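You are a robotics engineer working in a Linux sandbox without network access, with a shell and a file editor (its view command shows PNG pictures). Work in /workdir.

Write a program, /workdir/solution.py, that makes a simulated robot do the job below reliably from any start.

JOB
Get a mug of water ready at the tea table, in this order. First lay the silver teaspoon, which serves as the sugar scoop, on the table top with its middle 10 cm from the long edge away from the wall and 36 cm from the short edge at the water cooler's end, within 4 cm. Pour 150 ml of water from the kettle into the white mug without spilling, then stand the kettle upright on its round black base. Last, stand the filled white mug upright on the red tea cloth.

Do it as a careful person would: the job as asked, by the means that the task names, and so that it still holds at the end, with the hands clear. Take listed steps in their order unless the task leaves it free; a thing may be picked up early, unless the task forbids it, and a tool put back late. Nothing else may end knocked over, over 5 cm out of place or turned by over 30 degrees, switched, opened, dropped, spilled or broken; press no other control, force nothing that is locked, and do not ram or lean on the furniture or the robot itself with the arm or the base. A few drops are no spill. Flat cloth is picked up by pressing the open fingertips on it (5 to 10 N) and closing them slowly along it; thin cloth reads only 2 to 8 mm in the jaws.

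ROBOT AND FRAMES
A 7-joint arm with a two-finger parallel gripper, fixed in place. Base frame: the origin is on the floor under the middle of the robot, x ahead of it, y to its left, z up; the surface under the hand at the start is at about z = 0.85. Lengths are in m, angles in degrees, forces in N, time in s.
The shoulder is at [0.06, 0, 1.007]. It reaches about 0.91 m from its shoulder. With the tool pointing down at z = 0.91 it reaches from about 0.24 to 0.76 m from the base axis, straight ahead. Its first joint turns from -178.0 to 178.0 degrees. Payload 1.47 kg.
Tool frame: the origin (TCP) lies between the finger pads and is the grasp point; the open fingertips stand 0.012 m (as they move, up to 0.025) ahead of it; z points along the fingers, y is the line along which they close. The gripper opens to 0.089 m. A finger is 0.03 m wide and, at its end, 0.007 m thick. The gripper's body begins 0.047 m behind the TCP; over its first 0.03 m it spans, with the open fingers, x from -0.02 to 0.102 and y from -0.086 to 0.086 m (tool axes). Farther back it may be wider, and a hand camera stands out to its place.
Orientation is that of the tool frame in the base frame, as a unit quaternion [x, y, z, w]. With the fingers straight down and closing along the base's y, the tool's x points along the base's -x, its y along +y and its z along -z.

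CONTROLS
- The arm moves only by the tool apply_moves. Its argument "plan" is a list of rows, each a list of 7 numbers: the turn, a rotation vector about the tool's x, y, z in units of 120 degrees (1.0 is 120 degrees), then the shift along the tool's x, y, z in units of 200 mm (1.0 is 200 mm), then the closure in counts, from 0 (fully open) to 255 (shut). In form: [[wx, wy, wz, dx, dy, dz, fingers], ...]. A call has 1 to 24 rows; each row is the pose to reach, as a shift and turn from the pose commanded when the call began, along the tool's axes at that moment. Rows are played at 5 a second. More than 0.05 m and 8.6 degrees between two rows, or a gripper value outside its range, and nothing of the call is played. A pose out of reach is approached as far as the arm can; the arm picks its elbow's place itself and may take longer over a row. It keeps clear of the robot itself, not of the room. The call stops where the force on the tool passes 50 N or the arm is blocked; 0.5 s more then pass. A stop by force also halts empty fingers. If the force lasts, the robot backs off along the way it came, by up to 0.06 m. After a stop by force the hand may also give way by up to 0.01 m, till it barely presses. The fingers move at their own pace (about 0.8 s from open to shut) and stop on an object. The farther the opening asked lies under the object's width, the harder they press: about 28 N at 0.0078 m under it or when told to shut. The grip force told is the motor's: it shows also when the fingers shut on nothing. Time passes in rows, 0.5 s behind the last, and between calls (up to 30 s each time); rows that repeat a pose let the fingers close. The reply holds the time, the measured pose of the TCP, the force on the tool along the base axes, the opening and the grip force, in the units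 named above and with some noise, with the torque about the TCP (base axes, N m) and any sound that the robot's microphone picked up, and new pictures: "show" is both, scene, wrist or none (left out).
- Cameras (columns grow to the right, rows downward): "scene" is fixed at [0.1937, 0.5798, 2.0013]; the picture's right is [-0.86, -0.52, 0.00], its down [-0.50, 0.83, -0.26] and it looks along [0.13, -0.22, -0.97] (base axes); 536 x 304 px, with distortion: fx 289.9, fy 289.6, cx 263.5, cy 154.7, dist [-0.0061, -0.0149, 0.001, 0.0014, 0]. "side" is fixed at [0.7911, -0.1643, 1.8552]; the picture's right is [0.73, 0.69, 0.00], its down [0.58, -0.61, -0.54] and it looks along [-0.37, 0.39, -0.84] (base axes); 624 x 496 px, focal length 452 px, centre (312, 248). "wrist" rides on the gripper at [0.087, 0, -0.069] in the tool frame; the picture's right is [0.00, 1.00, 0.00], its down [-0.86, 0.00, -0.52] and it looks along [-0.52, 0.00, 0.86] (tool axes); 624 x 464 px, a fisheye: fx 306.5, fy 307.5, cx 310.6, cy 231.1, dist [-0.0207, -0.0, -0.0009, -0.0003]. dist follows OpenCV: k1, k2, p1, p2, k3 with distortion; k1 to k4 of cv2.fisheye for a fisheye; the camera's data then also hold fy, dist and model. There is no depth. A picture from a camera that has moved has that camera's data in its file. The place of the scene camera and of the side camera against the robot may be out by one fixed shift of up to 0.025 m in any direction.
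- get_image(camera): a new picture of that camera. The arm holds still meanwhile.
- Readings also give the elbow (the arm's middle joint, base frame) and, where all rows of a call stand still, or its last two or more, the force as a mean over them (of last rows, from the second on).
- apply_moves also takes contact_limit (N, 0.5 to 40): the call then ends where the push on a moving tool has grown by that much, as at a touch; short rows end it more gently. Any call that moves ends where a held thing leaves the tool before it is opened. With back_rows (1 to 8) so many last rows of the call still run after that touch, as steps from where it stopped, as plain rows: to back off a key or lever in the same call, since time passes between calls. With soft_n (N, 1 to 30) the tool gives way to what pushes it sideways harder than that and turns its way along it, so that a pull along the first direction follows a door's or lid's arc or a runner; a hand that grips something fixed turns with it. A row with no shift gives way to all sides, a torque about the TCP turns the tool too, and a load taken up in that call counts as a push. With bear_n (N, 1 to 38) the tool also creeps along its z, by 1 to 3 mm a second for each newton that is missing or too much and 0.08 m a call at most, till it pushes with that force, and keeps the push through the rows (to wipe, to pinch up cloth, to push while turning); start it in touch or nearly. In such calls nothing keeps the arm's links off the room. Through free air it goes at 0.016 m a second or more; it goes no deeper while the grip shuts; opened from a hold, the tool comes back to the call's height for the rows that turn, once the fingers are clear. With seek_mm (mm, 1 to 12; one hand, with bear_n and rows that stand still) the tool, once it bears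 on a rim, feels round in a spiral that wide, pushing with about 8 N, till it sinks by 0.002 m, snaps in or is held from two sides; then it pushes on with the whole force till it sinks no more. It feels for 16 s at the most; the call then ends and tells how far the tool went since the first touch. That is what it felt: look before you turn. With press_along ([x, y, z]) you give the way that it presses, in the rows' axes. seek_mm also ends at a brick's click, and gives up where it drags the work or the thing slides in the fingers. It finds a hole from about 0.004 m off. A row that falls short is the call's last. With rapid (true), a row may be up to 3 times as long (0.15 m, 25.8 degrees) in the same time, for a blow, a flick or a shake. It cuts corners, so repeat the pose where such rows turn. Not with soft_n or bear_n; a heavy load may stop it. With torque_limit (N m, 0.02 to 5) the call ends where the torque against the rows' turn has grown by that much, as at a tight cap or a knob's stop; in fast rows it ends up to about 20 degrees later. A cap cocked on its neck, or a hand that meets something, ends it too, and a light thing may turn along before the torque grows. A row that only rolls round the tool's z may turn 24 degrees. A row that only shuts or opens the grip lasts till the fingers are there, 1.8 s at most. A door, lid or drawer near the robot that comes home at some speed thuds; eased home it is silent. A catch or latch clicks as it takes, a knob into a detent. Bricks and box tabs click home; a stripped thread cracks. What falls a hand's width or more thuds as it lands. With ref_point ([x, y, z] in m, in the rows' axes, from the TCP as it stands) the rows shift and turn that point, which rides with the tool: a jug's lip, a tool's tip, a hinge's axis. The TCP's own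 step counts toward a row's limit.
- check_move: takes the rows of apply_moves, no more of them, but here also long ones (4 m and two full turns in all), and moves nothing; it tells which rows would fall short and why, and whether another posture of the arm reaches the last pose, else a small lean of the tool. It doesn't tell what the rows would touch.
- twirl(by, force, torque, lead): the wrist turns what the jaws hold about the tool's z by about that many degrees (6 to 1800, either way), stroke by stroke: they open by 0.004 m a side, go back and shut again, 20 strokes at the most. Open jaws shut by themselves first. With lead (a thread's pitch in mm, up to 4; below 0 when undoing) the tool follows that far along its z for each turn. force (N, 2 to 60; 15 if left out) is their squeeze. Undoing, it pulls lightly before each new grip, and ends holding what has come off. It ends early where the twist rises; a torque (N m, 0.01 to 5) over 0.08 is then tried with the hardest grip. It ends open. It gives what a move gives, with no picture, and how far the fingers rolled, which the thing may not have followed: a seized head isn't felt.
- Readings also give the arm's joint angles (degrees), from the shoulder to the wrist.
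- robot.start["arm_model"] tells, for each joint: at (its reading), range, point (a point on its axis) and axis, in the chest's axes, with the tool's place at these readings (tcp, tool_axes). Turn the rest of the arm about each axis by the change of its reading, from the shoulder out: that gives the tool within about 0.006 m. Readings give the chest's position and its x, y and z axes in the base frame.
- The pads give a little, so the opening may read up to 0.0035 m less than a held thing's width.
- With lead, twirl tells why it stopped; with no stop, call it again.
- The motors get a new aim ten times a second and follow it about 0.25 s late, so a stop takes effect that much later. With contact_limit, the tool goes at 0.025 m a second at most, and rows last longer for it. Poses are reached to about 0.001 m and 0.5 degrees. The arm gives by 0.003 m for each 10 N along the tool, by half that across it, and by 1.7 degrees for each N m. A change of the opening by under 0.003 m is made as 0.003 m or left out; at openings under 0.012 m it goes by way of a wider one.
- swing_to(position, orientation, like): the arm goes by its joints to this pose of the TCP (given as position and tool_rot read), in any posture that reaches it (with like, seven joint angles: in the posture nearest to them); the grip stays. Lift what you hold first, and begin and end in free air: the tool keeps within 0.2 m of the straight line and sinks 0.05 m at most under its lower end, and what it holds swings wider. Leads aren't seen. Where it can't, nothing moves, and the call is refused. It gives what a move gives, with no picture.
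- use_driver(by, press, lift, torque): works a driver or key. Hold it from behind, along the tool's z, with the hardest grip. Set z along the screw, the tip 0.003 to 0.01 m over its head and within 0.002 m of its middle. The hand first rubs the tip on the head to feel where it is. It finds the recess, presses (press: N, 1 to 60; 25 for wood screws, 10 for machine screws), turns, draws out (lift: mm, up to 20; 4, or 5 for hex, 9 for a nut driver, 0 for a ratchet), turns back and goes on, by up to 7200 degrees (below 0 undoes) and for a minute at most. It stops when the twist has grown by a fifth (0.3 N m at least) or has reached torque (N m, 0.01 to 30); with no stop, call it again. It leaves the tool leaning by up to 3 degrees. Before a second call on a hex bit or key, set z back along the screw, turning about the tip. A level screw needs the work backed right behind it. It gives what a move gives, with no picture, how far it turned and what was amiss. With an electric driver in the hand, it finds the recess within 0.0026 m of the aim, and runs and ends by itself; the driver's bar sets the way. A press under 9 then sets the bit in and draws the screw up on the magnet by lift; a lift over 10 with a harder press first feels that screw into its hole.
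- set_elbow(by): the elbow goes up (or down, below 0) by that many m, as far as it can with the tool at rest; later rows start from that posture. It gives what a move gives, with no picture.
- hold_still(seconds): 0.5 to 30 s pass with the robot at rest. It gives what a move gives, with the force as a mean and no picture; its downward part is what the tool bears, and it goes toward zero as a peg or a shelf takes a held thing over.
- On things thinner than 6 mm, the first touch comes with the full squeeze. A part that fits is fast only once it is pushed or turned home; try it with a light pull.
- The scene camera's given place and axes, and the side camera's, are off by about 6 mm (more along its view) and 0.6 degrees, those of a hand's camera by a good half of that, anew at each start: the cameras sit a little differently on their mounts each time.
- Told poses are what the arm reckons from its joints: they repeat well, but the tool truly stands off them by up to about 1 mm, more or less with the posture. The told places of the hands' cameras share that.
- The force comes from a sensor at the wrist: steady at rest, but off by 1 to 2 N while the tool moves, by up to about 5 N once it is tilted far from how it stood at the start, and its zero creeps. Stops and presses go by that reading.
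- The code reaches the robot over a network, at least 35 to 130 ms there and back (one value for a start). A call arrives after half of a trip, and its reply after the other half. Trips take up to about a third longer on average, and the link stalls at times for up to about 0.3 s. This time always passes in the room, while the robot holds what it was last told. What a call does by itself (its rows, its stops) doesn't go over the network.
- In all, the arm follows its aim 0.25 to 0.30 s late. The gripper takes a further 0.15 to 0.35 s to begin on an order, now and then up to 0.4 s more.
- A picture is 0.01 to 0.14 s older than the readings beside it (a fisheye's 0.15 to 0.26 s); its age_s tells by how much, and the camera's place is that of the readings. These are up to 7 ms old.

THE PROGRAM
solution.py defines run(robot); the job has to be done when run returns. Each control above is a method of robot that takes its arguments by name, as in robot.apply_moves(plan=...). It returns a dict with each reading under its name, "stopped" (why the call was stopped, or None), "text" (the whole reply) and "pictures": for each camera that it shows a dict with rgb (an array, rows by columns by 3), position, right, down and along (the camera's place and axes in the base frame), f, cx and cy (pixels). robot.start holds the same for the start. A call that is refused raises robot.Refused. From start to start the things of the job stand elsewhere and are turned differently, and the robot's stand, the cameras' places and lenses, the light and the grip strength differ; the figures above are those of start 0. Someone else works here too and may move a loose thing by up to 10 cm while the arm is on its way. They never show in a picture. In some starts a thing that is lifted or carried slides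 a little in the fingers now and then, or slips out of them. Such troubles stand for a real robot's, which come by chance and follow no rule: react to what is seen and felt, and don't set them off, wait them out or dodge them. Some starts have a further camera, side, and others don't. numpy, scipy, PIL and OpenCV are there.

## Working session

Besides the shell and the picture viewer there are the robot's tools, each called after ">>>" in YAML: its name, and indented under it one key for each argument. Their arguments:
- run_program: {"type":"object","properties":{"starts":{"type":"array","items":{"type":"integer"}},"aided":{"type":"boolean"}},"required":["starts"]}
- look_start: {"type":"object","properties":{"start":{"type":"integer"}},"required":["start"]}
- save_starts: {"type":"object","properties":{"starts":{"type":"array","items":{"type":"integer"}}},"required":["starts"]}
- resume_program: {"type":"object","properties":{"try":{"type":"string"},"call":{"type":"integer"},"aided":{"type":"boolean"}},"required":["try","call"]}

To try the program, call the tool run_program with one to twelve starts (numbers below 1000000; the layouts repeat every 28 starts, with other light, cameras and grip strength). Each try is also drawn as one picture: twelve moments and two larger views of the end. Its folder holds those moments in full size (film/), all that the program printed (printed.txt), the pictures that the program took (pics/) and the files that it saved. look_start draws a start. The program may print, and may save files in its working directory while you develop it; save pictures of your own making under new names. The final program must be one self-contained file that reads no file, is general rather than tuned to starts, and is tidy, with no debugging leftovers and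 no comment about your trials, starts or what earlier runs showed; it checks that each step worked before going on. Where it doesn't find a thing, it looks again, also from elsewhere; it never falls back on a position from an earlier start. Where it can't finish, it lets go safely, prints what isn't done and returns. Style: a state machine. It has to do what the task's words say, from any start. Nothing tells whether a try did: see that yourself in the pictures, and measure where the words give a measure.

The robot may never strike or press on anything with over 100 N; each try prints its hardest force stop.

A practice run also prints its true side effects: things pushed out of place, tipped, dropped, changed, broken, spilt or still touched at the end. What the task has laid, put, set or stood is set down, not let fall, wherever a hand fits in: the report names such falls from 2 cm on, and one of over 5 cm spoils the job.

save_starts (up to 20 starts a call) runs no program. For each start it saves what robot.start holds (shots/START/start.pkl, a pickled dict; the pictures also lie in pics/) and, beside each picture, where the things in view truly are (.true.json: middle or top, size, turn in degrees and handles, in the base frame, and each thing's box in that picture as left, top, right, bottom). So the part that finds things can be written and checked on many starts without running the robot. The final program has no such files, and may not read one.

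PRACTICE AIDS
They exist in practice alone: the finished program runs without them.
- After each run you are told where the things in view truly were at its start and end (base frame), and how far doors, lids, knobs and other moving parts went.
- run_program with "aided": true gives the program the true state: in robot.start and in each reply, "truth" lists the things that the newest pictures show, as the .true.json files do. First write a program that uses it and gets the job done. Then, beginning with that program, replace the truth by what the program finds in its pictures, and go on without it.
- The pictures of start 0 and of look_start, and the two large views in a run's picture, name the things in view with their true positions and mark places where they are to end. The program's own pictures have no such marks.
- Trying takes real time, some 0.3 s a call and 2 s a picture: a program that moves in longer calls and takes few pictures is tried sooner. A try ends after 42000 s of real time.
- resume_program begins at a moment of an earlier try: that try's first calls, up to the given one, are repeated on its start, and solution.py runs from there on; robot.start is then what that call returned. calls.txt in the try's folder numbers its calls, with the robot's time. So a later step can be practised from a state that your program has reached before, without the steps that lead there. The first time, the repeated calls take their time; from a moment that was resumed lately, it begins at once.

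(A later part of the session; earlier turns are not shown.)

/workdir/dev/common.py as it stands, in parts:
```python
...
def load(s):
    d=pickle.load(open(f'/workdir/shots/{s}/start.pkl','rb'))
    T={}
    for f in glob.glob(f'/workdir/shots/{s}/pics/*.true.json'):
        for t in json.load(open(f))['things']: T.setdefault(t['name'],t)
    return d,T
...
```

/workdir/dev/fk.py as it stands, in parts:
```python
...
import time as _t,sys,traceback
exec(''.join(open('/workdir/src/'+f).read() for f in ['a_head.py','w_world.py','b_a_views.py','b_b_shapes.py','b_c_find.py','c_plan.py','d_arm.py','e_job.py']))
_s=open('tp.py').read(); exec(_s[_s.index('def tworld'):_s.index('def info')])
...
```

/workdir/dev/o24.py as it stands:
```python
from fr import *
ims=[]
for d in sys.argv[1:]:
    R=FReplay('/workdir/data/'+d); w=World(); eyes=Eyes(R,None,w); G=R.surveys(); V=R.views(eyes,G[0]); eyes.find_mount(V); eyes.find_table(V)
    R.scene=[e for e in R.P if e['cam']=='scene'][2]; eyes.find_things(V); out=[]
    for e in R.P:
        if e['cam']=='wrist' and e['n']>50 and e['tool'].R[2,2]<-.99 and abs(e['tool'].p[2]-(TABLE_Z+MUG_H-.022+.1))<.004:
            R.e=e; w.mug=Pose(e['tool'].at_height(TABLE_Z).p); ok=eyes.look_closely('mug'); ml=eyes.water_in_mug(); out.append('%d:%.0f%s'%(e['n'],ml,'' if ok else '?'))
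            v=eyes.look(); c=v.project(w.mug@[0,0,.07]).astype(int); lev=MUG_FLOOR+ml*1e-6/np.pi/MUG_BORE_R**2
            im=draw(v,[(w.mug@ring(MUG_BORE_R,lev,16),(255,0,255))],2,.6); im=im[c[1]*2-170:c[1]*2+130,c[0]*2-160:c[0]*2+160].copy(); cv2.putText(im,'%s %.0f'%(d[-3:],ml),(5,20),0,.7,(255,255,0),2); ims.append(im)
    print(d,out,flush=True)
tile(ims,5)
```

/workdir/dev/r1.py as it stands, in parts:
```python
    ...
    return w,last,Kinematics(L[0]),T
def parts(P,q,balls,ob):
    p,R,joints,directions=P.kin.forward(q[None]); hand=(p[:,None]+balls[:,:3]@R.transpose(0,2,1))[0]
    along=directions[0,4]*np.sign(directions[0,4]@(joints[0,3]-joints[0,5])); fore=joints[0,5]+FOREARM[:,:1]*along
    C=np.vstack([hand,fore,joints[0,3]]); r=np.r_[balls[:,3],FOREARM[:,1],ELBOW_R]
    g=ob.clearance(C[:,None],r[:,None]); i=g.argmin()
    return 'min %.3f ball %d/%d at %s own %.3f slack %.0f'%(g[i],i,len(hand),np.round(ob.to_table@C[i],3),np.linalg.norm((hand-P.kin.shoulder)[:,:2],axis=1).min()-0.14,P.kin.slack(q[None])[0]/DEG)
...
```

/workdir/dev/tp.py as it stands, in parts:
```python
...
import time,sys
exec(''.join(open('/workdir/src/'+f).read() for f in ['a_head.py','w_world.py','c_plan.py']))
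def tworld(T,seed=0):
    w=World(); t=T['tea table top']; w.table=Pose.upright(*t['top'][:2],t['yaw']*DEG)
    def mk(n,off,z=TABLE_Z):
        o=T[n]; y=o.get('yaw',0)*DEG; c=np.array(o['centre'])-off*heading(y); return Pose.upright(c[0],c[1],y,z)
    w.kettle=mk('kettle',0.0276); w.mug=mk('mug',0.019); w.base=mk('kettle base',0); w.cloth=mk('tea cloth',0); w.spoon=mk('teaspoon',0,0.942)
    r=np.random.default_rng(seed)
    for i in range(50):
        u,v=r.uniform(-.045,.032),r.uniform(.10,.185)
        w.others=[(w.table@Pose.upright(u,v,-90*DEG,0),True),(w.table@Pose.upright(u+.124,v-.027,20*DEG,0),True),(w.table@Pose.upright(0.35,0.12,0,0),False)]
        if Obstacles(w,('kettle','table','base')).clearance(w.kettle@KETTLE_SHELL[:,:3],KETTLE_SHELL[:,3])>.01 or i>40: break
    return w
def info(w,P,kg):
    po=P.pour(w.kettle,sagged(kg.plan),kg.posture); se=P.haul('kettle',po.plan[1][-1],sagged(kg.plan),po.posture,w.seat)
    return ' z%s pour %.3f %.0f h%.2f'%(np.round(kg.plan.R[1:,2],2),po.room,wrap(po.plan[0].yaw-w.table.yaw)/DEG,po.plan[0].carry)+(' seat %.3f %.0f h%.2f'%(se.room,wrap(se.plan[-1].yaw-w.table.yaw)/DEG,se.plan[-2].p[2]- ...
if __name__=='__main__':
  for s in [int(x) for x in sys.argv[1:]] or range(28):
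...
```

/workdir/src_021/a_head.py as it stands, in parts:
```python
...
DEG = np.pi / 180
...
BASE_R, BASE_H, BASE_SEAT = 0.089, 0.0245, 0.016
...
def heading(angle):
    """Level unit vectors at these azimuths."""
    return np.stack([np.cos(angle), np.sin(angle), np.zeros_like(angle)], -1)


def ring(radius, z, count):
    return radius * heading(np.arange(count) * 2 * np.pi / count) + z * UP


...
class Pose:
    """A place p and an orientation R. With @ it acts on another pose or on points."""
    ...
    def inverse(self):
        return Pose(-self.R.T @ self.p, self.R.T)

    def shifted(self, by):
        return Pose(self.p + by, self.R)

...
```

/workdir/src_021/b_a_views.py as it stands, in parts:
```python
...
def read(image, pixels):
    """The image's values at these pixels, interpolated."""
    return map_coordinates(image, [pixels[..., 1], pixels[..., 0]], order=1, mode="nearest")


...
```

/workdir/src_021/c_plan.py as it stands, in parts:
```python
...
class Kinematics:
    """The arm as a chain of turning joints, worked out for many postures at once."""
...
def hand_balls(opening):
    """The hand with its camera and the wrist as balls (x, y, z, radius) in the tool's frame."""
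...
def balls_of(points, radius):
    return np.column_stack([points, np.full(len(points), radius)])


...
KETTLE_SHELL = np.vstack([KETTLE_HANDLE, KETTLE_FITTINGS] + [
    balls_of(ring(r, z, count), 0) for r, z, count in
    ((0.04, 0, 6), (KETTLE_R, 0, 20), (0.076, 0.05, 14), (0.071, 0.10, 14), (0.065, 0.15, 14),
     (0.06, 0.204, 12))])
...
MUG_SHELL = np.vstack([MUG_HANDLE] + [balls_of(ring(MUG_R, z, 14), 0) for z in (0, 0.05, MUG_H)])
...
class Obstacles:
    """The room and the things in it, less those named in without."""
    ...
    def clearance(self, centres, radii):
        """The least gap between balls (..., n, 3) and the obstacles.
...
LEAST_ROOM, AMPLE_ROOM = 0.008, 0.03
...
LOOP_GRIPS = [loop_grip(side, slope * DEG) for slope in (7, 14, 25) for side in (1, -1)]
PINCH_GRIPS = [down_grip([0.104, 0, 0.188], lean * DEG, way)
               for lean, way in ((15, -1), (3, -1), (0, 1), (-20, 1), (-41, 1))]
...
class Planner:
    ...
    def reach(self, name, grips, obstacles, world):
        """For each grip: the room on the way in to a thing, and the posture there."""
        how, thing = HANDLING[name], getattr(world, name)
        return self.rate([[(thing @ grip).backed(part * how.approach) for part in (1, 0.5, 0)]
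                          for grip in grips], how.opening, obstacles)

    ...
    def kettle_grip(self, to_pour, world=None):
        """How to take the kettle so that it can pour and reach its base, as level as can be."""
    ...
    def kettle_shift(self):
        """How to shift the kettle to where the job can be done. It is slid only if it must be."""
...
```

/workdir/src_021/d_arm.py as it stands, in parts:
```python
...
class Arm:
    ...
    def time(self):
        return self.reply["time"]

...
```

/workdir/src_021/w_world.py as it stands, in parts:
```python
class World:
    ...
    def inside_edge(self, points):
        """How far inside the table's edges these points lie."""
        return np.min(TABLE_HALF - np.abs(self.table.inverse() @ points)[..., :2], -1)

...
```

```bash
cd /workdir/dev; export OMP_NUM_THREADS=1 OPENBLAS_NUM_THREADS=1; cat > q1.py <<'E'
from common import *
import time,sys
exec(''.join(open('/workdir/src/'+f).read() for f in ['a_head.py','w_world.py','b_a_views.py','b_b_shapes.py','b_c_find.py','c_plan.py']))
_s=open('tp.py').read(); exec(_s[_s.index('def tworld'):_s.index('def info')])
def tb(w,p): a=w.table.inverse()@p; return '%s %.0f'%(np.round(a.p[:2],3),a.yaw/DEG)
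def case(l,seed,n='kettle'):
    d,T=load(l); w=tworld(T,l); r=np.random.default_rng(seed); a=getattr(w,n); w.spoon=Pose(w.spoon_goal,w.spoon.R)
    sh={'mug':MUG_SHELL,'kettle':KETTLE_SHELL,'base':balls_of(ring(BASE_R,0.01,16),0)}[n]
    for _ in range(500):
        b=a.shifted(r.uniform(.03,.1)*heading(r.uniform(0,7)))
        if w.inside_edge(b.p)>{'kettle':.085,'base':.09}.get(n,.05) and Obstacles(w,(n,)).clearance(b@sh[:,:3],sh[:,3])>.008: setattr(w,n,b); break
    return w,Planner(Kinematics(d),w)
if __name__=='__main__':
  n=sys.argv[1]; N=int(sys.argv[2])
  for l in map(int,sys.argv[3:]):
    c=Counter(); t0=time.time()
    for seed in range(N):
        w,P=case(l,seed,n); kg=P.kettle_grip(True)
        if kg.room>=LEAST_ROOM: c['direct']+=1; continue
        sh=P.kettle_shift()
        if sh.plan: c['shift' if sh.room>=LEAST_ROOM else 'tight shift']+=1
        else: c['none' if not kg.plan else 'none, but tight grip']+=1; print('  ',l,seed,tb(w,getattr(w,n)),'kg %.3f'%kg.room,[tb(w,o[0]) for o in w.others[:1]],flush=True)
    print(l,dict(c),'%.0fs'%(time.time()-t0),flush=True)
E
(timeout 560 python3 q1.py kettle 24 13 16 12 > /tmp/a.txt 2>&1 & timeout 560 python3 q1.py kettle 24 15 26 2 > /tmp/b.txt 2>&1; wait); cat /tmp/a.txt /tmp/b.txt
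```

```text
   13 0 [-0.161  0.094] 90 kg -inf ['[0.022 0.173] -90']
   13 6 [-0.151  0.083] 90 kg -inf ['[0.022 0.173] -90']
   13 7 [-0.139  0.098] 90 kg -inf ['[0.022 0.173] -90']
   13 15 [-0.158  0.089] 90 kg -inf ['[0.022 0.173] -90']
13 {'none': 4, 'direct': 7, 'shift': 13} 84s
16 {'direct': 24} 69s
12 {'direct': 24} 152s
15 {'shift': 24} 111s
26 {'direct': 15, 'shift': 9} 63s
2 {'shift': 11, 'direct': 13} 162s
```

```bash
cd /workdir/dev; export OMP_NUM_THREADS=1 OPENBLAS_NUM_THREADS=1; cat > q2.py <<'E'
from q1 import *
_s=open('r1.py').read(); exec(_s[_s.index('def parts'):_s.index('def tb')])
d,T=load(13); w=tworld(T,13); print('orig',tb(w,w.kettle))
for seed in (0,6,7,15):
    w,P=case(13,seed); ob=Obstacles(w,('kettle',)); print(seed,tb(w,w.kettle))
    for G in (LOOP_GRIPS,PINCH_GRIPS):
        rooms,q=P.reach('kettle',G,ob,w); print('  ',rooms.round(3))
    for qq in q: print('      ',parts(P,qq,hand_balls(.046),ob))
E
python3 q2.py
```

```text
orig [-0.181  0.069] 90
0 [-0.161  0.094] 90
   [-1. -1. -1. -1. -1. -1.]
   [-1.    -1.    -1.    -0.038 -0.013]
       min -0.279 ball 28/28 at [-0.163  0.01  -0.213] own 0.151 slack 0
       min -0.075 ball 5/28 at [-0.151  0.12  -0.03 ] own 0.236 slack 0
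       min -0.046 ball 0/28 at [-0.134  0.105 -0.022] own 0.355 slack 0
       min -0.037 ball 0/28 at [-0.161  0.256  0.283] own 0.494 slack 37
       min -0.013 ball 0/28 at [-0.161  0.219  0.297] own 0.417 slack 69
6 [-0.151  0.083] 90
   [-1. -1. -1. -1. -1. -1.]
   [-1.    -1.    -1.    -0.037 -0.002]
       min -0.270 ball 28/28 at [-0.157  0.018 -0.204] own 0.154 slack 0
       min -0.025 ball 23/28 at [-0.165 -0.049 -0.007] own 0.283 slack 0
       min 0.005 ball 5/28 at [-0.15   0.186  0.247] own 0.424 slack 0
       min -0.037 ball 0/28 at [-0.151  0.245  0.283] own 0.482 slack 43
       min -0.002 ball 0/28 at [-0.151  0.208  0.297] own 0.404 slack 72
7 [-0.139  0.098] 90
   [-1. -1. -1. -1. -1. -1.]
   [-1.    -1.    -1.    -0.041 -0.016]
       min -0.280 ball 28/28 at [-0.141  0.013 -0.214] own 0.151 slack 0
       min -0.083 ball 5/28 at [-0.131  0.119 -0.038] own 0.233 slack 0
       min -0.052 ball 0/28 at [-0.118  0.101 -0.028] own 0.350 slack 0
       min -0.040 ball 0/28 at [-0.139  0.26   0.283] own 0.495 slack 37
       min -0.016 ball 0/28 at [-0.139  0.222  0.297] own 0.417 slack 69
15 [-0.158  0.089] 90
   [-1. -1. -1. -1. -1. -1.]
   [-1.    -1.    -1.    -0.037 -0.008]
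       min -0.275 ball 28/28 at [-0.162  0.013 -0.209] own 0.152 slack 0
       min -0.045 ball 3/28 at [-0.14   0.059  0.   ] own 0.253 slack 0
       min -0.016 ball 0/28 at [-0.137  0.138  0.008] own 0.387 slack 0
       min -0.037 ball 0/28 at [-0.158  0.252  0.283] own 0.489 slack 40
       min -0.008 ball 0/28 at [-0.158  0.214  0.297] own 0.411 slack 70
```

>>> run_program:
  starts: [163,191,188,189,190,192,193,171,172,176,178,185]

```text
start 163: the program ran to its end; ended at 222 s after 105 calls; force stops 0; side effects: none; picture: runs/023_start163/film.png
truly, at the start (base frame, m): teaspoon middle [0.451, 0.249, 0.951], turned -135.0 degrees; tea table top top [0.498, 0.357, 0.85], turned -45.0 degrees; kettle middle [0.411, 0.52, 0.948], turned -135.0 degrees; mug middle [0.438, 0.236, 0.897], turned -135.0 degrees; kettle base middle [0.253, 0.655, 0.861], turned -126.0 degrees; tea cloth middle [0.646, 0.078, 0.851], its own corners [[0.502, 0.089, 0.851], [0.656, -0.063, 0.851], [0.784, 0.064, 0.851], [0.63, 0.216, 0.851]], 100% lying open; kettle lid middle [0.431, 0.54, 1.049], turned to -0.0 degrees (shut 0.0, open 82.0); kettle switch middle [0.325, 0.571, 0.872], turned to 0.0 degrees (shut 0.0, open 14.0)
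truly, at the end (base frame, m): teaspoon middle [0.341, 0.339, 0.857], turned -137.0 degrees; tea table top top [0.498, 0.357, 0.85], turned -45.0 degrees; kettle middle [0.247, 0.627, 0.964], turned -110.0 degrees; mug middle [0.639, 0.063, 0.898], turned -135.0 degrees; kettle base middle [0.253, 0.655, 0.861], turned -126.0 degrees; tea cloth middle [0.646, 0.078, 0.851], its own corners [[0.502, 0.089, 0.851], [0.656, -0.063, 0.851], [0.784, 0.064, 0.851], [0.63, 0.216, 0.851]], 100% lying open; kettle lid middle [0.257, 0.653, 1.065], turned to -0.0 degrees (shut 0.0, open 82.0)
truly, parts that move: kettle lid turns from 0 (shut) to 82 (open) degrees: -0 at the start, -0 to -0 on the way, -0 at the end; kettle switch turns from 0 (shut) to 14 (open) degrees: 0 at the start, 0 to 0 on the way, 0 at the end; water cooler cold paddle turns from 0 (shut) to 22 (open) degrees: -0 at the start, -0 to -0 on the way, -0 at the end
Done, with about 148 ml of water in the mug.

start 191: the program ran to its end; ended at 222 s after 110 calls; force stops 0; side effects: none; picture: runs/023_start191/film.png
truly, at the start (base frame, m): teaspoon middle [0.451, 0.249, 0.951], turned -135.0 degrees; tea table top top [0.499, 0.357, 0.85], turned -45.0 degrees; kettle middle [0.411, 0.52, 0.948], turned -135.0 degrees; mug middle [0.438, 0.236, 0.897], turned -135.0 degrees; kettle base middle [0.253, 0.655, 0.861], turned -126.0 degrees; tea cloth middle [0.646, 0.078, 0.851], its own corners [[0.502, 0.089, 0.851], [0.656, -0.063, 0.851], [0.784, 0.064, 0.851], [0.63, 0.216, 0.851]], 100% lying open
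truly, at the end (base frame, m): teaspoon middle [0.339, 0.34, 0.857], turned -134.0 degrees; tea table top top [0.499, 0.357, 0.85], turned -45.0 degrees; kettle middle [0.244, 0.63, 0.964], turned -106.0 degrees; mug middle [0.635, 0.068, 0.898], turned -135.0 degrees; kettle base middle [0.253, 0.655, 0.861], turned -126.0 degrees; tea cloth middle [0.646, 0.078, 0.851], its own corners [[0.502, 0.089, 0.851], [0.656, -0.063, 0.851], [0.784, 0.064, 0.851], [0.63, 0.216, 0.851]], 100% lying open; kettle lid middle [0.253, 0.657, 1.065], turned to -0.0 degrees (shut 0.0, open 82.0)
truly, parts that move: kettle lid turns from 0 (shut) to 82 (open) degrees: -0 at the start, -0 to -0 on the way, -0 at the end; kettle switch turns from 0 (shut) to 14 (open) degrees: 0 at the start, 0 to 0 on the way, 0 at the end; water cooler cold paddle turns from 0 (shut) to 22 (open) degrees: -0 at the start, -0 to -0 on the way, -0 at the end
Done, with about 143 ml of water in the mug.

start 188: the program ran to its end; ended at 225 s after 103 calls; force stops 0; side effects: none; picture: runs/023_start188/film.png
truly, at the start (base frame, m): teaspoon middle [0.509, 0.14, 0.951], turned -135.0 degrees; tea table top top [0.534, 0.322, 0.85], turned -45.0 degrees; kettle middle [0.468, 0.412, 0.948], turned -135.0 degrees; mug middle [0.496, 0.127, 0.897], turned -135.0 degrees; kettle base middle [0.235, 0.543, 0.861], turned 100.0 degrees; tea cloth middle [0.682, 0.042, 0.851], its own corners [[0.537, 0.054, 0.851], [0.692, -0.098, 0.851], [0.82, 0.028, 0.851], [0.665, 0.181, 0.851]], 100% lying open
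truly, at the end (base frame, m): teaspoon middle [0.372, 0.306, 0.857], turned 179.0 degrees; tea table top top [0.534, 0.322, 0.85], turned -45.0 degrees; kettle middle [0.221, 0.52, 0.964], turned -120.0 degrees; mug middle [0.673, 0.031, 0.898], turned -135.0 degrees; kettle base middle [0.235, 0.543, 0.861], turned 100.0 degrees; tea cloth middle [0.682, 0.042, 0.851], its own corners [[0.537, 0.054, 0.851], [0.692, -0.098, 0.851], [0.82, 0.028, 0.851], [0.665, 0.181, 0.851]], 100% lying open; kettle lid middle [0.236, 0.544, 1.065], turned to -0.0 degrees (shut 0.0, open 82.0); kettle switch middle [0.126, 0.548, 0.888], turned to 0.0 degrees (shut 0.0, open 14.0)
truly, parts that move: kettle lid turns from 0 (shut) to 82 (open) degrees: -0 at the start, -0 to -0 on the way, -0 at the end; kettle switch turns from 0 (shut) to 14 (open) degrees: -0 at the start, -0 to -0 on the way, 0 at the end
Done, with about 157 ml of water in the mug.

start 189: the program ran to its end; ended at 231 s after 105 calls; force stops 0; side effects: none; picture: runs/023_start189/film.png
truly, at the start (base frame, m): teaspoon middle [0.55, 0.222, 0.951], turned -135.0 degrees; tea table top top [0.569, 0.357, 0.85], turned -45.0 degrees; kettle middle [0.509, 0.493, 0.948], turned -135.0 degrees; mug middle [0.537, 0.209, 0.897], turned -135.0 degrees; kettle base middle [0.287, 0.586, 0.861], turned 169.0 degrees; tea cloth middle [0.717, 0.078, 0.851], its own corners [[0.573, 0.089, 0.851], [0.727, -0.063, 0.851], [0.855, 0.064, 0.851], [0.701, 0.216, 0.851]], 100% lying open
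truly, at the end (base frame, m): teaspoon middle [0.408, 0.341, 0.857], turned -149.0 degrees; tea table top top [0.569, 0.357, 0.85], turned -45.0 degrees; kettle middle [0.267, 0.568, 0.964], turned -136.0 degrees; mug middle [0.707, 0.069, 0.898], turned -135.0 degrees; kettle base middle [0.287, 0.586, 0.861], turned 169.0 degrees; tea cloth middle [0.717, 0.078, 0.851], its own corners [[0.573, 0.089, 0.851], [0.727, -0.063, 0.851], [0.855, 0.064, 0.851], [0.701, 0.216, 0.851]], 100% lying open; kettle lid middle [0.287, 0.587, 1.065], turned to -0.0 degrees (shut 0.0, open 82.0)
truly, parts that move: kettle lid turns from 0 (shut) to 82 (open) degrees: -0 at the start, -0 to -0 on the way, -0 at the end; kettle switch turns from 0 (shut) to 14 (open) degrees: -0 at the start, -0 to -0 on the way, 0 at the end; water cooler cold paddle turns from 0 (shut) to 22 (open) degrees: -0 at the start, -0 to -0 on the way, -0 at the end
Done, with about 152 ml of water in the mug.

start 190: the program ran to its end; ended at 357 s after 175 calls; force stops 0; side effects: none; picture: runs/023_start190/film.png
truly, at the start (base frame, m): teaspoon middle [0.565, 0.266, 0.951], turned -135.0 degrees; tea table top top [0.534, 0.393, 0.85], turned -45.0 degrees; kettle middle [0.524, 0.538, 0.948], turned -135.0 degrees; mug middle [0.552, 0.253, 0.897], turned -135.0 degrees; kettle base middle [0.345, 0.7, 0.861], turned 169.0 degrees; tea cloth middle [0.682, 0.113, 0.851], its own corners [[0.537, 0.124, 0.851], [0.692, -0.028, 0.851], [0.82, 0.099, 0.851], [0.665, 0.251, 0.851]], 100% lying open
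truly, at the end (base frame, m): teaspoon middle [0.374, 0.375, 0.857], turned -167.0 degrees; tea table top top [0.534, 0.393, 0.85], turned -45.0 degrees; kettle middle [0.325, 0.681, 0.964], turned -139.0 degrees; mug middle [0.674, 0.099, 0.898], turned -135.0 degrees; kettle base middle [0.345, 0.7, 0.861], turned 169.0 degrees; tea cloth middle [0.682, 0.113, 0.851], its own corners [[0.537, 0.124, 0.851], [0.692, -0.028, 0.851], [0.82, 0.099, 0.851], [0.665, 0.251, 0.851]], 100% lying open; kettle lid middle [0.346, 0.699, 1.065], turned to -0.0 degrees (shut 0.0, open 82.0)
truly, parts that move: kettle lid turns from 0 (shut) to 82 (open) degrees: -0 at the start, -0 to -0 on the way, -0 at the end; kettle switch turns from 0 (shut) to 14 (open) degrees: -0 at the start, -0 to -0 on the way, 0 at the end; water cooler cold paddle turns from 0 (shut) to 22 (open) degrees: -0 at the start, -0 to -0 on the way, -0 at the end
Done, with about 149 ml of water in the mug.

start 192: the program ran to its end; ended at 219 s after 106 calls; force stops 0; side effects: none; picture: runs/023_start192/film.png
truly, at the start (base frame, m): teaspoon middle [0.521, 0.222, 0.951], turned -135.0 degrees; tea table top top [0.498, 0.357, 0.85], turned -45.0 degrees; kettle middle [0.48, 0.494, 0.948], turned -135.0 degrees; mug middle [0.508, 0.209, 0.897], turned -135.0 degrees; kettle base middle [0.218, 0.58, 0.861], turned -177.0 degrees; tea cloth middle [0.646, 0.078, 0.851], its own corners [[0.502, 0.089, 0.851], [0.656, -0.063, 0.851], [0.784, 0.064, 0.851], [0.63, 0.216, 0.851]], 100% lying open
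truly, at the end (base frame, m): teaspoon middle [0.338, 0.34, 0.857], turned -166.0 degrees; tea table top top [0.498, 0.357, 0.85], turned -45.0 degrees; kettle middle [0.205, 0.556, 0.964], turned -115.0 degrees; mug middle [0.638, 0.067, 0.898], turned -135.0 degrees; kettle base middle [0.218, 0.58, 0.861], turned -177.0 degrees; tea cloth middle [0.646, 0.078, 0.851], its own corners [[0.502, 0.089, 0.851], [0.656, -0.063, 0.851], [0.784, 0.064, 0.851], [0.63, 0.216, 0.851]], 100% lying open; kettle lid middle [0.218, 0.581, 1.065], turned to -0.0 degrees (shut 0.0, open 82.0); kettle switch middle [0.108, 0.575, 0.888], turned to 0.0 degrees (shut 0.0, open 14.0)
truly, parts that move: kettle lid turns from 0 (shut) to 82 (open) degrees: -0 at the start, -0 to -0 on the way, -0 at the end; kettle switch turns from 0 (shut) to 14 (open) degrees: -0 at the start, -0 to -0 on the way, 0 at the end
Done, with about 161 ml of water in the mug.

start 193: the program ran to its end; ended at 228 s after 105 calls; force stops 0; side effects: none; picture: runs/023_start193/film.png
truly, at the start (base frame, m): teaspoon middle [0.514, 0.144, 0.951], turned -135.0 degrees; tea table top top [0.534, 0.322, 0.85], turned -45.0 degrees; kettle middle [0.473, 0.416, 0.948], turned -135.0 degrees; mug middle [0.501, 0.132, 0.897], turned -135.0 degrees; kettle base middle [0.272, 0.575, 0.861], turned 46.0 degrees; tea cloth middle [0.682, 0.042, 0.851], its own corners [[0.537, 0.054, 0.851], [0.692, -0.098, 0.851], [0.82, 0.028, 0.851], [0.665, 0.181, 0.851]], 100% lying open
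truly, at the end (base frame, m): teaspoon middle [0.373, 0.304, 0.857], turned -179.0 degrees; tea table top top [0.534, 0.322, 0.85], turned -45.0 degrees; kettle middle [0.257, 0.552, 0.964], turned -121.0 degrees; mug middle [0.671, 0.034, 0.898], turned -135.0 degrees; kettle base middle [0.272, 0.575, 0.861], turned 46.0 degrees; tea cloth middle [0.682, 0.042, 0.851], its own corners [[0.537, 0.054, 0.851], [0.692, -0.098, 0.851], [0.82, 0.028, 0.851], [0.665, 0.181, 0.851]], 100% lying open; kettle lid middle [0.272, 0.576, 1.065], turned to -0.0 degrees (shut 0.0, open 82.0); kettle switch middle [0.162, 0.581, 0.888], turned to 0.0 degrees (shut 0.0, open 14.0)
truly, parts that move: kettle lid turns from 0 (shut) to 82 (open) degrees: -0 at the start, -0 to -0 on the way, -0 at the end; kettle switch turns from 0 (shut) to 14 (open) degrees: -0 at the start, -0 to -0 on the way, 0 at the end; water cooler cold paddle turns from 0 (shut) to 22 (open) degrees: -0 at the start, -0 to -0 on the way, -0 at the end
Done, with about 145 ml of water in the mug.

start 171: the program ran to its end; ended at 410 s after 188 calls; force stops 0; side effects: none; picture: runs/023_start171/film.png
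truly, at the start (base frame, m): teaspoon middle [0.499, 0.272, 0.951], turned -135.0 degrees; tea table top top [0.534, 0.393, 0.85], turned -45.0 degrees; kettle middle [0.458, 0.544, 0.948], turned -135.0 degrees; mug middle [0.486, 0.26, 0.897], turned -135.0 degrees; kettle base middle [0.271, 0.657, 0.861], turned 69.0 degrees; tea cloth middle [0.682, 0.113, 0.851], its own corners [[0.537, 0.124, 0.851], [0.692, -0.028, 0.851], [0.82, 0.099, 0.851], [0.665, 0.251, 0.851]], 100% lying open; kettle lid middle [0.478, 0.564, 1.049], turned to -0.0 degrees (shut 0.0, open 82.0); kettle switch middle [0.373, 0.595, 0.872], turned to -0.0 degrees (shut 0.0, open 14.0)
truly, at the end (base frame, m): teaspoon middle [0.374, 0.374, 0.857], turned -135.0 degrees; tea table top top [0.534, 0.393, 0.85], turned -45.0 degrees; kettle middle [0.26, 0.63, 0.964], turned -119.0 degrees; mug middle [0.674, 0.101, 0.898], turned -135.0 degrees; kettle base middle [0.271, 0.657, 0.861], turned 69.0 degrees; tea cloth middle [0.682, 0.113, 0.851], its own corners [[0.537, 0.124, 0.851], [0.692, -0.028, 0.851], [0.82, 0.099, 0.851], [0.665, 0.251, 0.851]], 100% lying open; kettle lid middle [0.274, 0.655, 1.065], turned to -0.0 degrees (shut 0.0, open 82.0); kettle switch middle [0.164, 0.655, 0.888], turned to 0.0 degrees (shut 0.0, open 14.0)
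truly, parts that move: kettle lid turns from 0 (shut) to 82 (open) degrees: -0 at the start, -0 to -0 on the way, -0 at the end; kettle switch turns from 0 (shut) to 14 (open) degrees: -0 at the start, -0 to -0 on the way, 0 at the end
TAKE_KETTLE: the kettle is not where it was
POUR: the mug is not where it was
SEAT_KETTLE: the base is not where it was
TAKE_KETTLE: the kettle is not where it was
Done, with about 156 ml of water in the mug.

start 172: the program ran to its end; ended at 265 s after 121 calls; force stops 0; side effects: none; picture: runs/023_start172/film.png
truly, at the start (base frame, m): teaspoon middle [0.527, 0.229, 0.951], turned -135.0 degrees; tea table top top [0.498, 0.357, 0.85], turned -45.0 degrees; kettle middle [0.486, 0.5, 0.948], turned -135.0 degrees; mug middle [0.514, 0.216, 0.897], turned -135.0 degrees; kettle base middle [0.318, 0.696, 0.861], turned -84.0 degrees; tea cloth middle [0.646, 0.078, 0.851], its own corners [[0.502, 0.089, 0.851], [0.656, -0.063, 0.851], [0.784, 0.064, 0.851], [0.63, 0.216, 0.851]], 100% lying open
truly, at the end (base frame, m): teaspoon middle [0.338, 0.341, 0.857], turned -166.0 degrees; tea table top top [0.498, 0.357, 0.85], turned -45.0 degrees; kettle middle [0.303, 0.673, 0.964], turned -123.0 degrees; mug middle [0.636, 0.067, 0.898], turned -135.0 degrees; kettle base middle [0.318, 0.696, 0.861], turned -84.0 degrees; tea cloth middle [0.646, 0.078, 0.851], its own corners [[0.502, 0.089, 0.851], [0.656, -0.063, 0.851], [0.784, 0.064, 0.851], [0.63, 0.216, 0.851]], 100% lying open; kettle lid middle [0.319, 0.696, 1.065], turned to -0.0 degrees (shut 0.0, open 82.0)
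truly, parts that move: kettle lid turns from 0 (shut) to 82 (open) degrees: -0 at the start, -0 to -0 on the way, -0 at the end; kettle switch turns from 0 (shut) to 14 (open) degrees: -0 at the start, -0 to -0 on the way, 0 at the end
Done, with about 154 ml of water in the mug.

start 176: the program ran to its end; ended at 224 s after 109 calls; force stops 0; side effects: none; picture: runs/023_start176/film.png
truly, at the start (base frame, m): teaspoon middle [0.442, 0.144, 0.951], turned -135.0 degrees; tea table top top [0.463, 0.322, 0.85], turned -45.0 degrees; kettle middle [0.401, 0.416, 0.948], turned -135.0 degrees; mug middle [0.429, 0.131, 0.897], turned -135.0 degrees; kettle base middle [0.146, 0.506, 0.861], turned -4.0 degrees; tea cloth middle [0.611, 0.042, 0.851], its own corners [[0.467, 0.054, 0.851], [0.621, -0.098, 0.851], [0.749, 0.028, 0.851], [0.595, 0.181, 0.851]], 100% lying open; kettle lid middle [0.421, 0.435, 1.049], turned to -0.0 degrees (shut 0.0, open 82.0); kettle switch middle [0.316, 0.467, 0.872], turned to -0.0 degrees (shut 0.0, open 14.0)
truly, at the end (base frame, m): teaspoon middle [0.303, 0.306, 0.857], turned 180.0 degrees; tea table top top [0.463, 0.322, 0.85], turned -45.0 degrees; kettle middle [0.141, 0.48, 0.964], turned -108.0 degrees; mug middle [0.603, 0.03, 0.898], turned -135.0 degrees; kettle base middle [0.146, 0.506, 0.861], turned -4.0 degrees; tea cloth middle [0.611, 0.042, 0.851], its own corners [[0.467, 0.054, 0.851], [0.621, -0.098, 0.851], [0.749, 0.028, 0.851], [0.595, 0.181, 0.851]], 100% lying open; kettle lid middle [0.15, 0.506, 1.065], turned to -0.0 degrees (shut 0.0, open 82.0); kettle switch middle [0.041, 0.486, 0.888], turned to 0.0 degrees (shut 0.0, open 14.0)
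truly, parts that move: kettle lid turns from 0 (shut) to 82 (open) degrees: -0 at the start, -0 to -0 on the way, -0 at the end; kettle switch turns from 0 (shut) to 14 (open) degrees: -0 at the start, -0 to -0 on the way, 0 at the end
Done, with about 145 ml of water in the mug.

start 178: the program ran to its end; ended at 290 s after 145 calls; force stops 0; side effects: none; picture: runs/023_start178/film.png
truly, at the start (base frame, m): teaspoon middle [0.442, 0.259, 0.951], turned -135.0 degrees; tea table top top [0.463, 0.393, 0.85], turned -45.0 degrees; kettle middle [0.401, 0.531, 0.948], turned -135.0 degrees; mug middle [0.429, 0.246, 0.897], turned -135.0 degrees; kettle base middle [0.315, 0.734, 0.861], turned 53.0 degrees; tea cloth middle [0.611, 0.113, 0.851], its own corners [[0.467, 0.124, 0.851], [0.621, -0.028, 0.851], [0.749, 0.099, 0.851], [0.595, 0.251, 0.851]], 100% lying open; kettle lid middle [0.421, 0.55, 1.049], turned to -0.0 degrees (shut 0.0, open 82.0); kettle switch middle [0.315, 0.582, 0.872], turned to -0.0 degrees (shut 0.0, open 14.0); mug middle [0.552, 0.484, 0.897], turned -135.0 degrees; mug middle [0.649, 0.384, 0.897], turned -25.0 degrees
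truly, at the end (base frame, m): teaspoon middle [0.303, 0.374, 0.857], turned -150.0 degrees; tea table top top [0.463, 0.393, 0.85], turned -45.0 degrees; kettle middle [0.288, 0.73, 0.964], turned -166.0 degrees; mug middle [0.604, 0.101, 0.898], turned -134.0 degrees; kettle base middle [0.315, 0.734, 0.861], turned 53.0 degrees; tea cloth middle [0.611, 0.113, 0.851], its own corners [[0.467, 0.124, 0.851], [0.621, -0.028, 0.851], [0.749, 0.099, 0.851], [0.595, 0.251, 0.851]], 100% lying open; kettle lid middle [0.315, 0.737, 1.065], turned to -0.0 degrees (shut 0.0, open 82.0)
truly, parts that move: kettle lid turns from 0 (shut) to 82 (open) degrees: -0 at the start, -0 to -0 on the way, -0 at the end; kettle switch turns from 0 (shut) to 14 (open) degrees: -0 at the start, -0 to -0 on the way, 0 at the end; water cooler cold paddle turns from 0 (shut) to 22 (open) degrees: -0 at the start, -0 to -0 on the way, -0 at the end
Done, with about 153 ml of water in the mug.

start 185: the program ran to its end; ended at 216 s after 103 calls; force stops 0; side effects: none; picture: runs/023_start185/film.png
truly, at the start (base frame, m): teaspoon middle [0.503, 0.197, 0.951], turned -135.0 degrees; tea table top top [0.534, 0.322, 0.85], turned -45.0 degrees; kettle middle [0.462, 0.469, 0.948], turned -135.0 degrees; mug middle [0.49, 0.185, 0.897], turned -135.0 degrees; kettle base middle [0.281, 0.624, 0.861], turned -133.0 degrees; tea cloth middle [0.682, 0.042, 0.851], its own corners [[0.537, 0.054, 0.851], [0.692, -0.098, 0.851], [0.82, 0.028, 0.851], [0.665, 0.181, 0.851]], 100% lying open; kettle lid middle [0.482, 0.489, 1.049], turned to -0.0 degrees (shut 0.0, open 82.0)
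truly, at the end (base frame, m): teaspoon middle [0.372, 0.306, 0.857], turned -150.0 degrees; tea table top top [0.534, 0.322, 0.85], turned -45.0 degrees; kettle middle [0.273, 0.597, 0.964], turned -107.0 degrees; mug middle [0.671, 0.029, 0.898], turned -135.0 degrees; kettle base middle [0.281, 0.624, 0.861], turned -133.0 degrees; tea cloth middle [0.682, 0.042, 0.851], its own corners [[0.537, 0.054, 0.851], [0.692, -0.098, 0.851], [0.82, 0.028, 0.851], [0.665, 0.181, 0.851]], 100% lying open; kettle lid middle [0.281, 0.624, 1.065], turned to -0.0 degrees (shut 0.0, open 82.0)
truly, parts that move: kettle lid turns from 0 (shut) to 82 (open) degrees: -0 at the start, -0 to -0 on the way, -0 at the end; kettle switch turns from 0 (shut) to 14 (open) degrees: -0 at the start, -0 to -0 on the way, 0 at the end; water cooler cold paddle turns from 0 (shut) to 22 (open) degrees: -0 at the start, -0 to -0 on the way, -0 at the end
Done, with about 156 ml of water in the mug.
```

```bash
cd /workdir; cmp solution.py data/solution_021.py && cmp solution.py runs/023_start185/solution.py && echo same; cp -r runs/023_* data/; cd dev; export OMP_NUM_THREADS=1 OPENBLAS_NUM_THREADS=1; python3 o24.py $(cd ../data; ls -d 023_*); cat > /tmp/meas.py <<'E'
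import numpy as np
D={163:([.498,.357],[.341,.339],[.639,.063],[.646,.078],[.257,.653],[.253,.655]),
191:([.499,.357],[.339,.34],[.635,.068],[.646,.078],[.253,.657],[.253,.655]),
188:([.534,.322],[.372,.306],[.673,.031],[.682,.042],[.236,.544],[.235,.543]),
189:([.569,.357],[.408,.341],[.707,.069],[.717,.078],[.287,.587],[.287,.586]),
190:([.534,.393],[.374,.375],[.674,.099],[.682,.113],[.346,.699],[.345,.7]),
192:([.498,.357],[.338,.34],[.638,.067],[.646,.078],[.218,.581],[.218,.58]),
193:([.534,.322],[.373,.304],[.671,.034],[.682,.042],[.272,.576],[.272,.575]),
171:([.534,.393],[.374,.374],[.674,.101],[.682,.113],[.274,.655],[.271,.657]),
172:([.498,.357],[.338,.341],[.636,.067],[.646,.078],[.319,.696],[.318,.696]),
176:([.463,.322],[.303,.306],[.603,.03],[.611,.042],[.15,.506],[.146,.506]),
178:([.463,.393],[.303,.374],[.604,.101],[.611,.113],[.315,.737],[.315,.734]),
185:([.534,.322],[.372,.306],[.671,.029],[.682,.042],[.281,.624],[.281,.624])}
c=np.sqrt(.5); R=np.array([[c,c],[-c,c]])
for k,(t,s,m,cl,l,b) in D.items():
    g=np.array(t)+R@[-.1,-.125]; n=lambda a,b:1000*np.linalg.norm(np.subtract(a,b))
    print(k,'spoon %.0f mm  mug-cloth %.0f  lid-base %.0f'%(n(s,g),n(m,cl),n(l,b)))
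E
python3 /tmp/meas.py
```

```text
same
023_start163 ['87:148', '88:147']
023_start171 ['170:155', '171:157']
023_start172 ['85:154', '86:154', '103:156', '104:156']
023_start176 ['93:142', '94:145']
023_start178 ['93:151', '94:150', '111:150', '112:150', '129:153', '130:151']
023_start185 ['87:154', '88:155']
023_start188 ['87:158', '88:158']
023_start189 ['88:156', '89:153']
023_start190 ['83:131', '84:133', '159:149', '160:149']
023_start191 ['92:141', '93:144']
023_start192 ['90:160', '91:163']
023_start193 ['89:145', '90:145']
163 spoon 2 mm  mug-cloth 17  lid-base 4
191 spoon 1 mm  mug-cloth 15  lid-base 2
188 spoon 3 mm  mug-cloth 14  lid-base 1
189 spoon 3 mm  mug-cloth 13  lid-base 1
190 spoon 1 mm  mug-cloth 16  lid-base 1
192 spoon 1 mm  mug-cloth 14  lid-base 1
193 spoon 2 mm  mug-cloth 14  lid-base 1
171 spoon 2 mm  mug-cloth 14  lid-base 4
172 spoon 2 mm  mug-cloth 15  lid-base 1
176 spoon 2 mm  mug-cloth 14  lid-base 4
178 spoon 2 mm  mug-cloth 14  lid-base 3
185 spoon 3 mm  mug-cloth 17  lid-base 0
```

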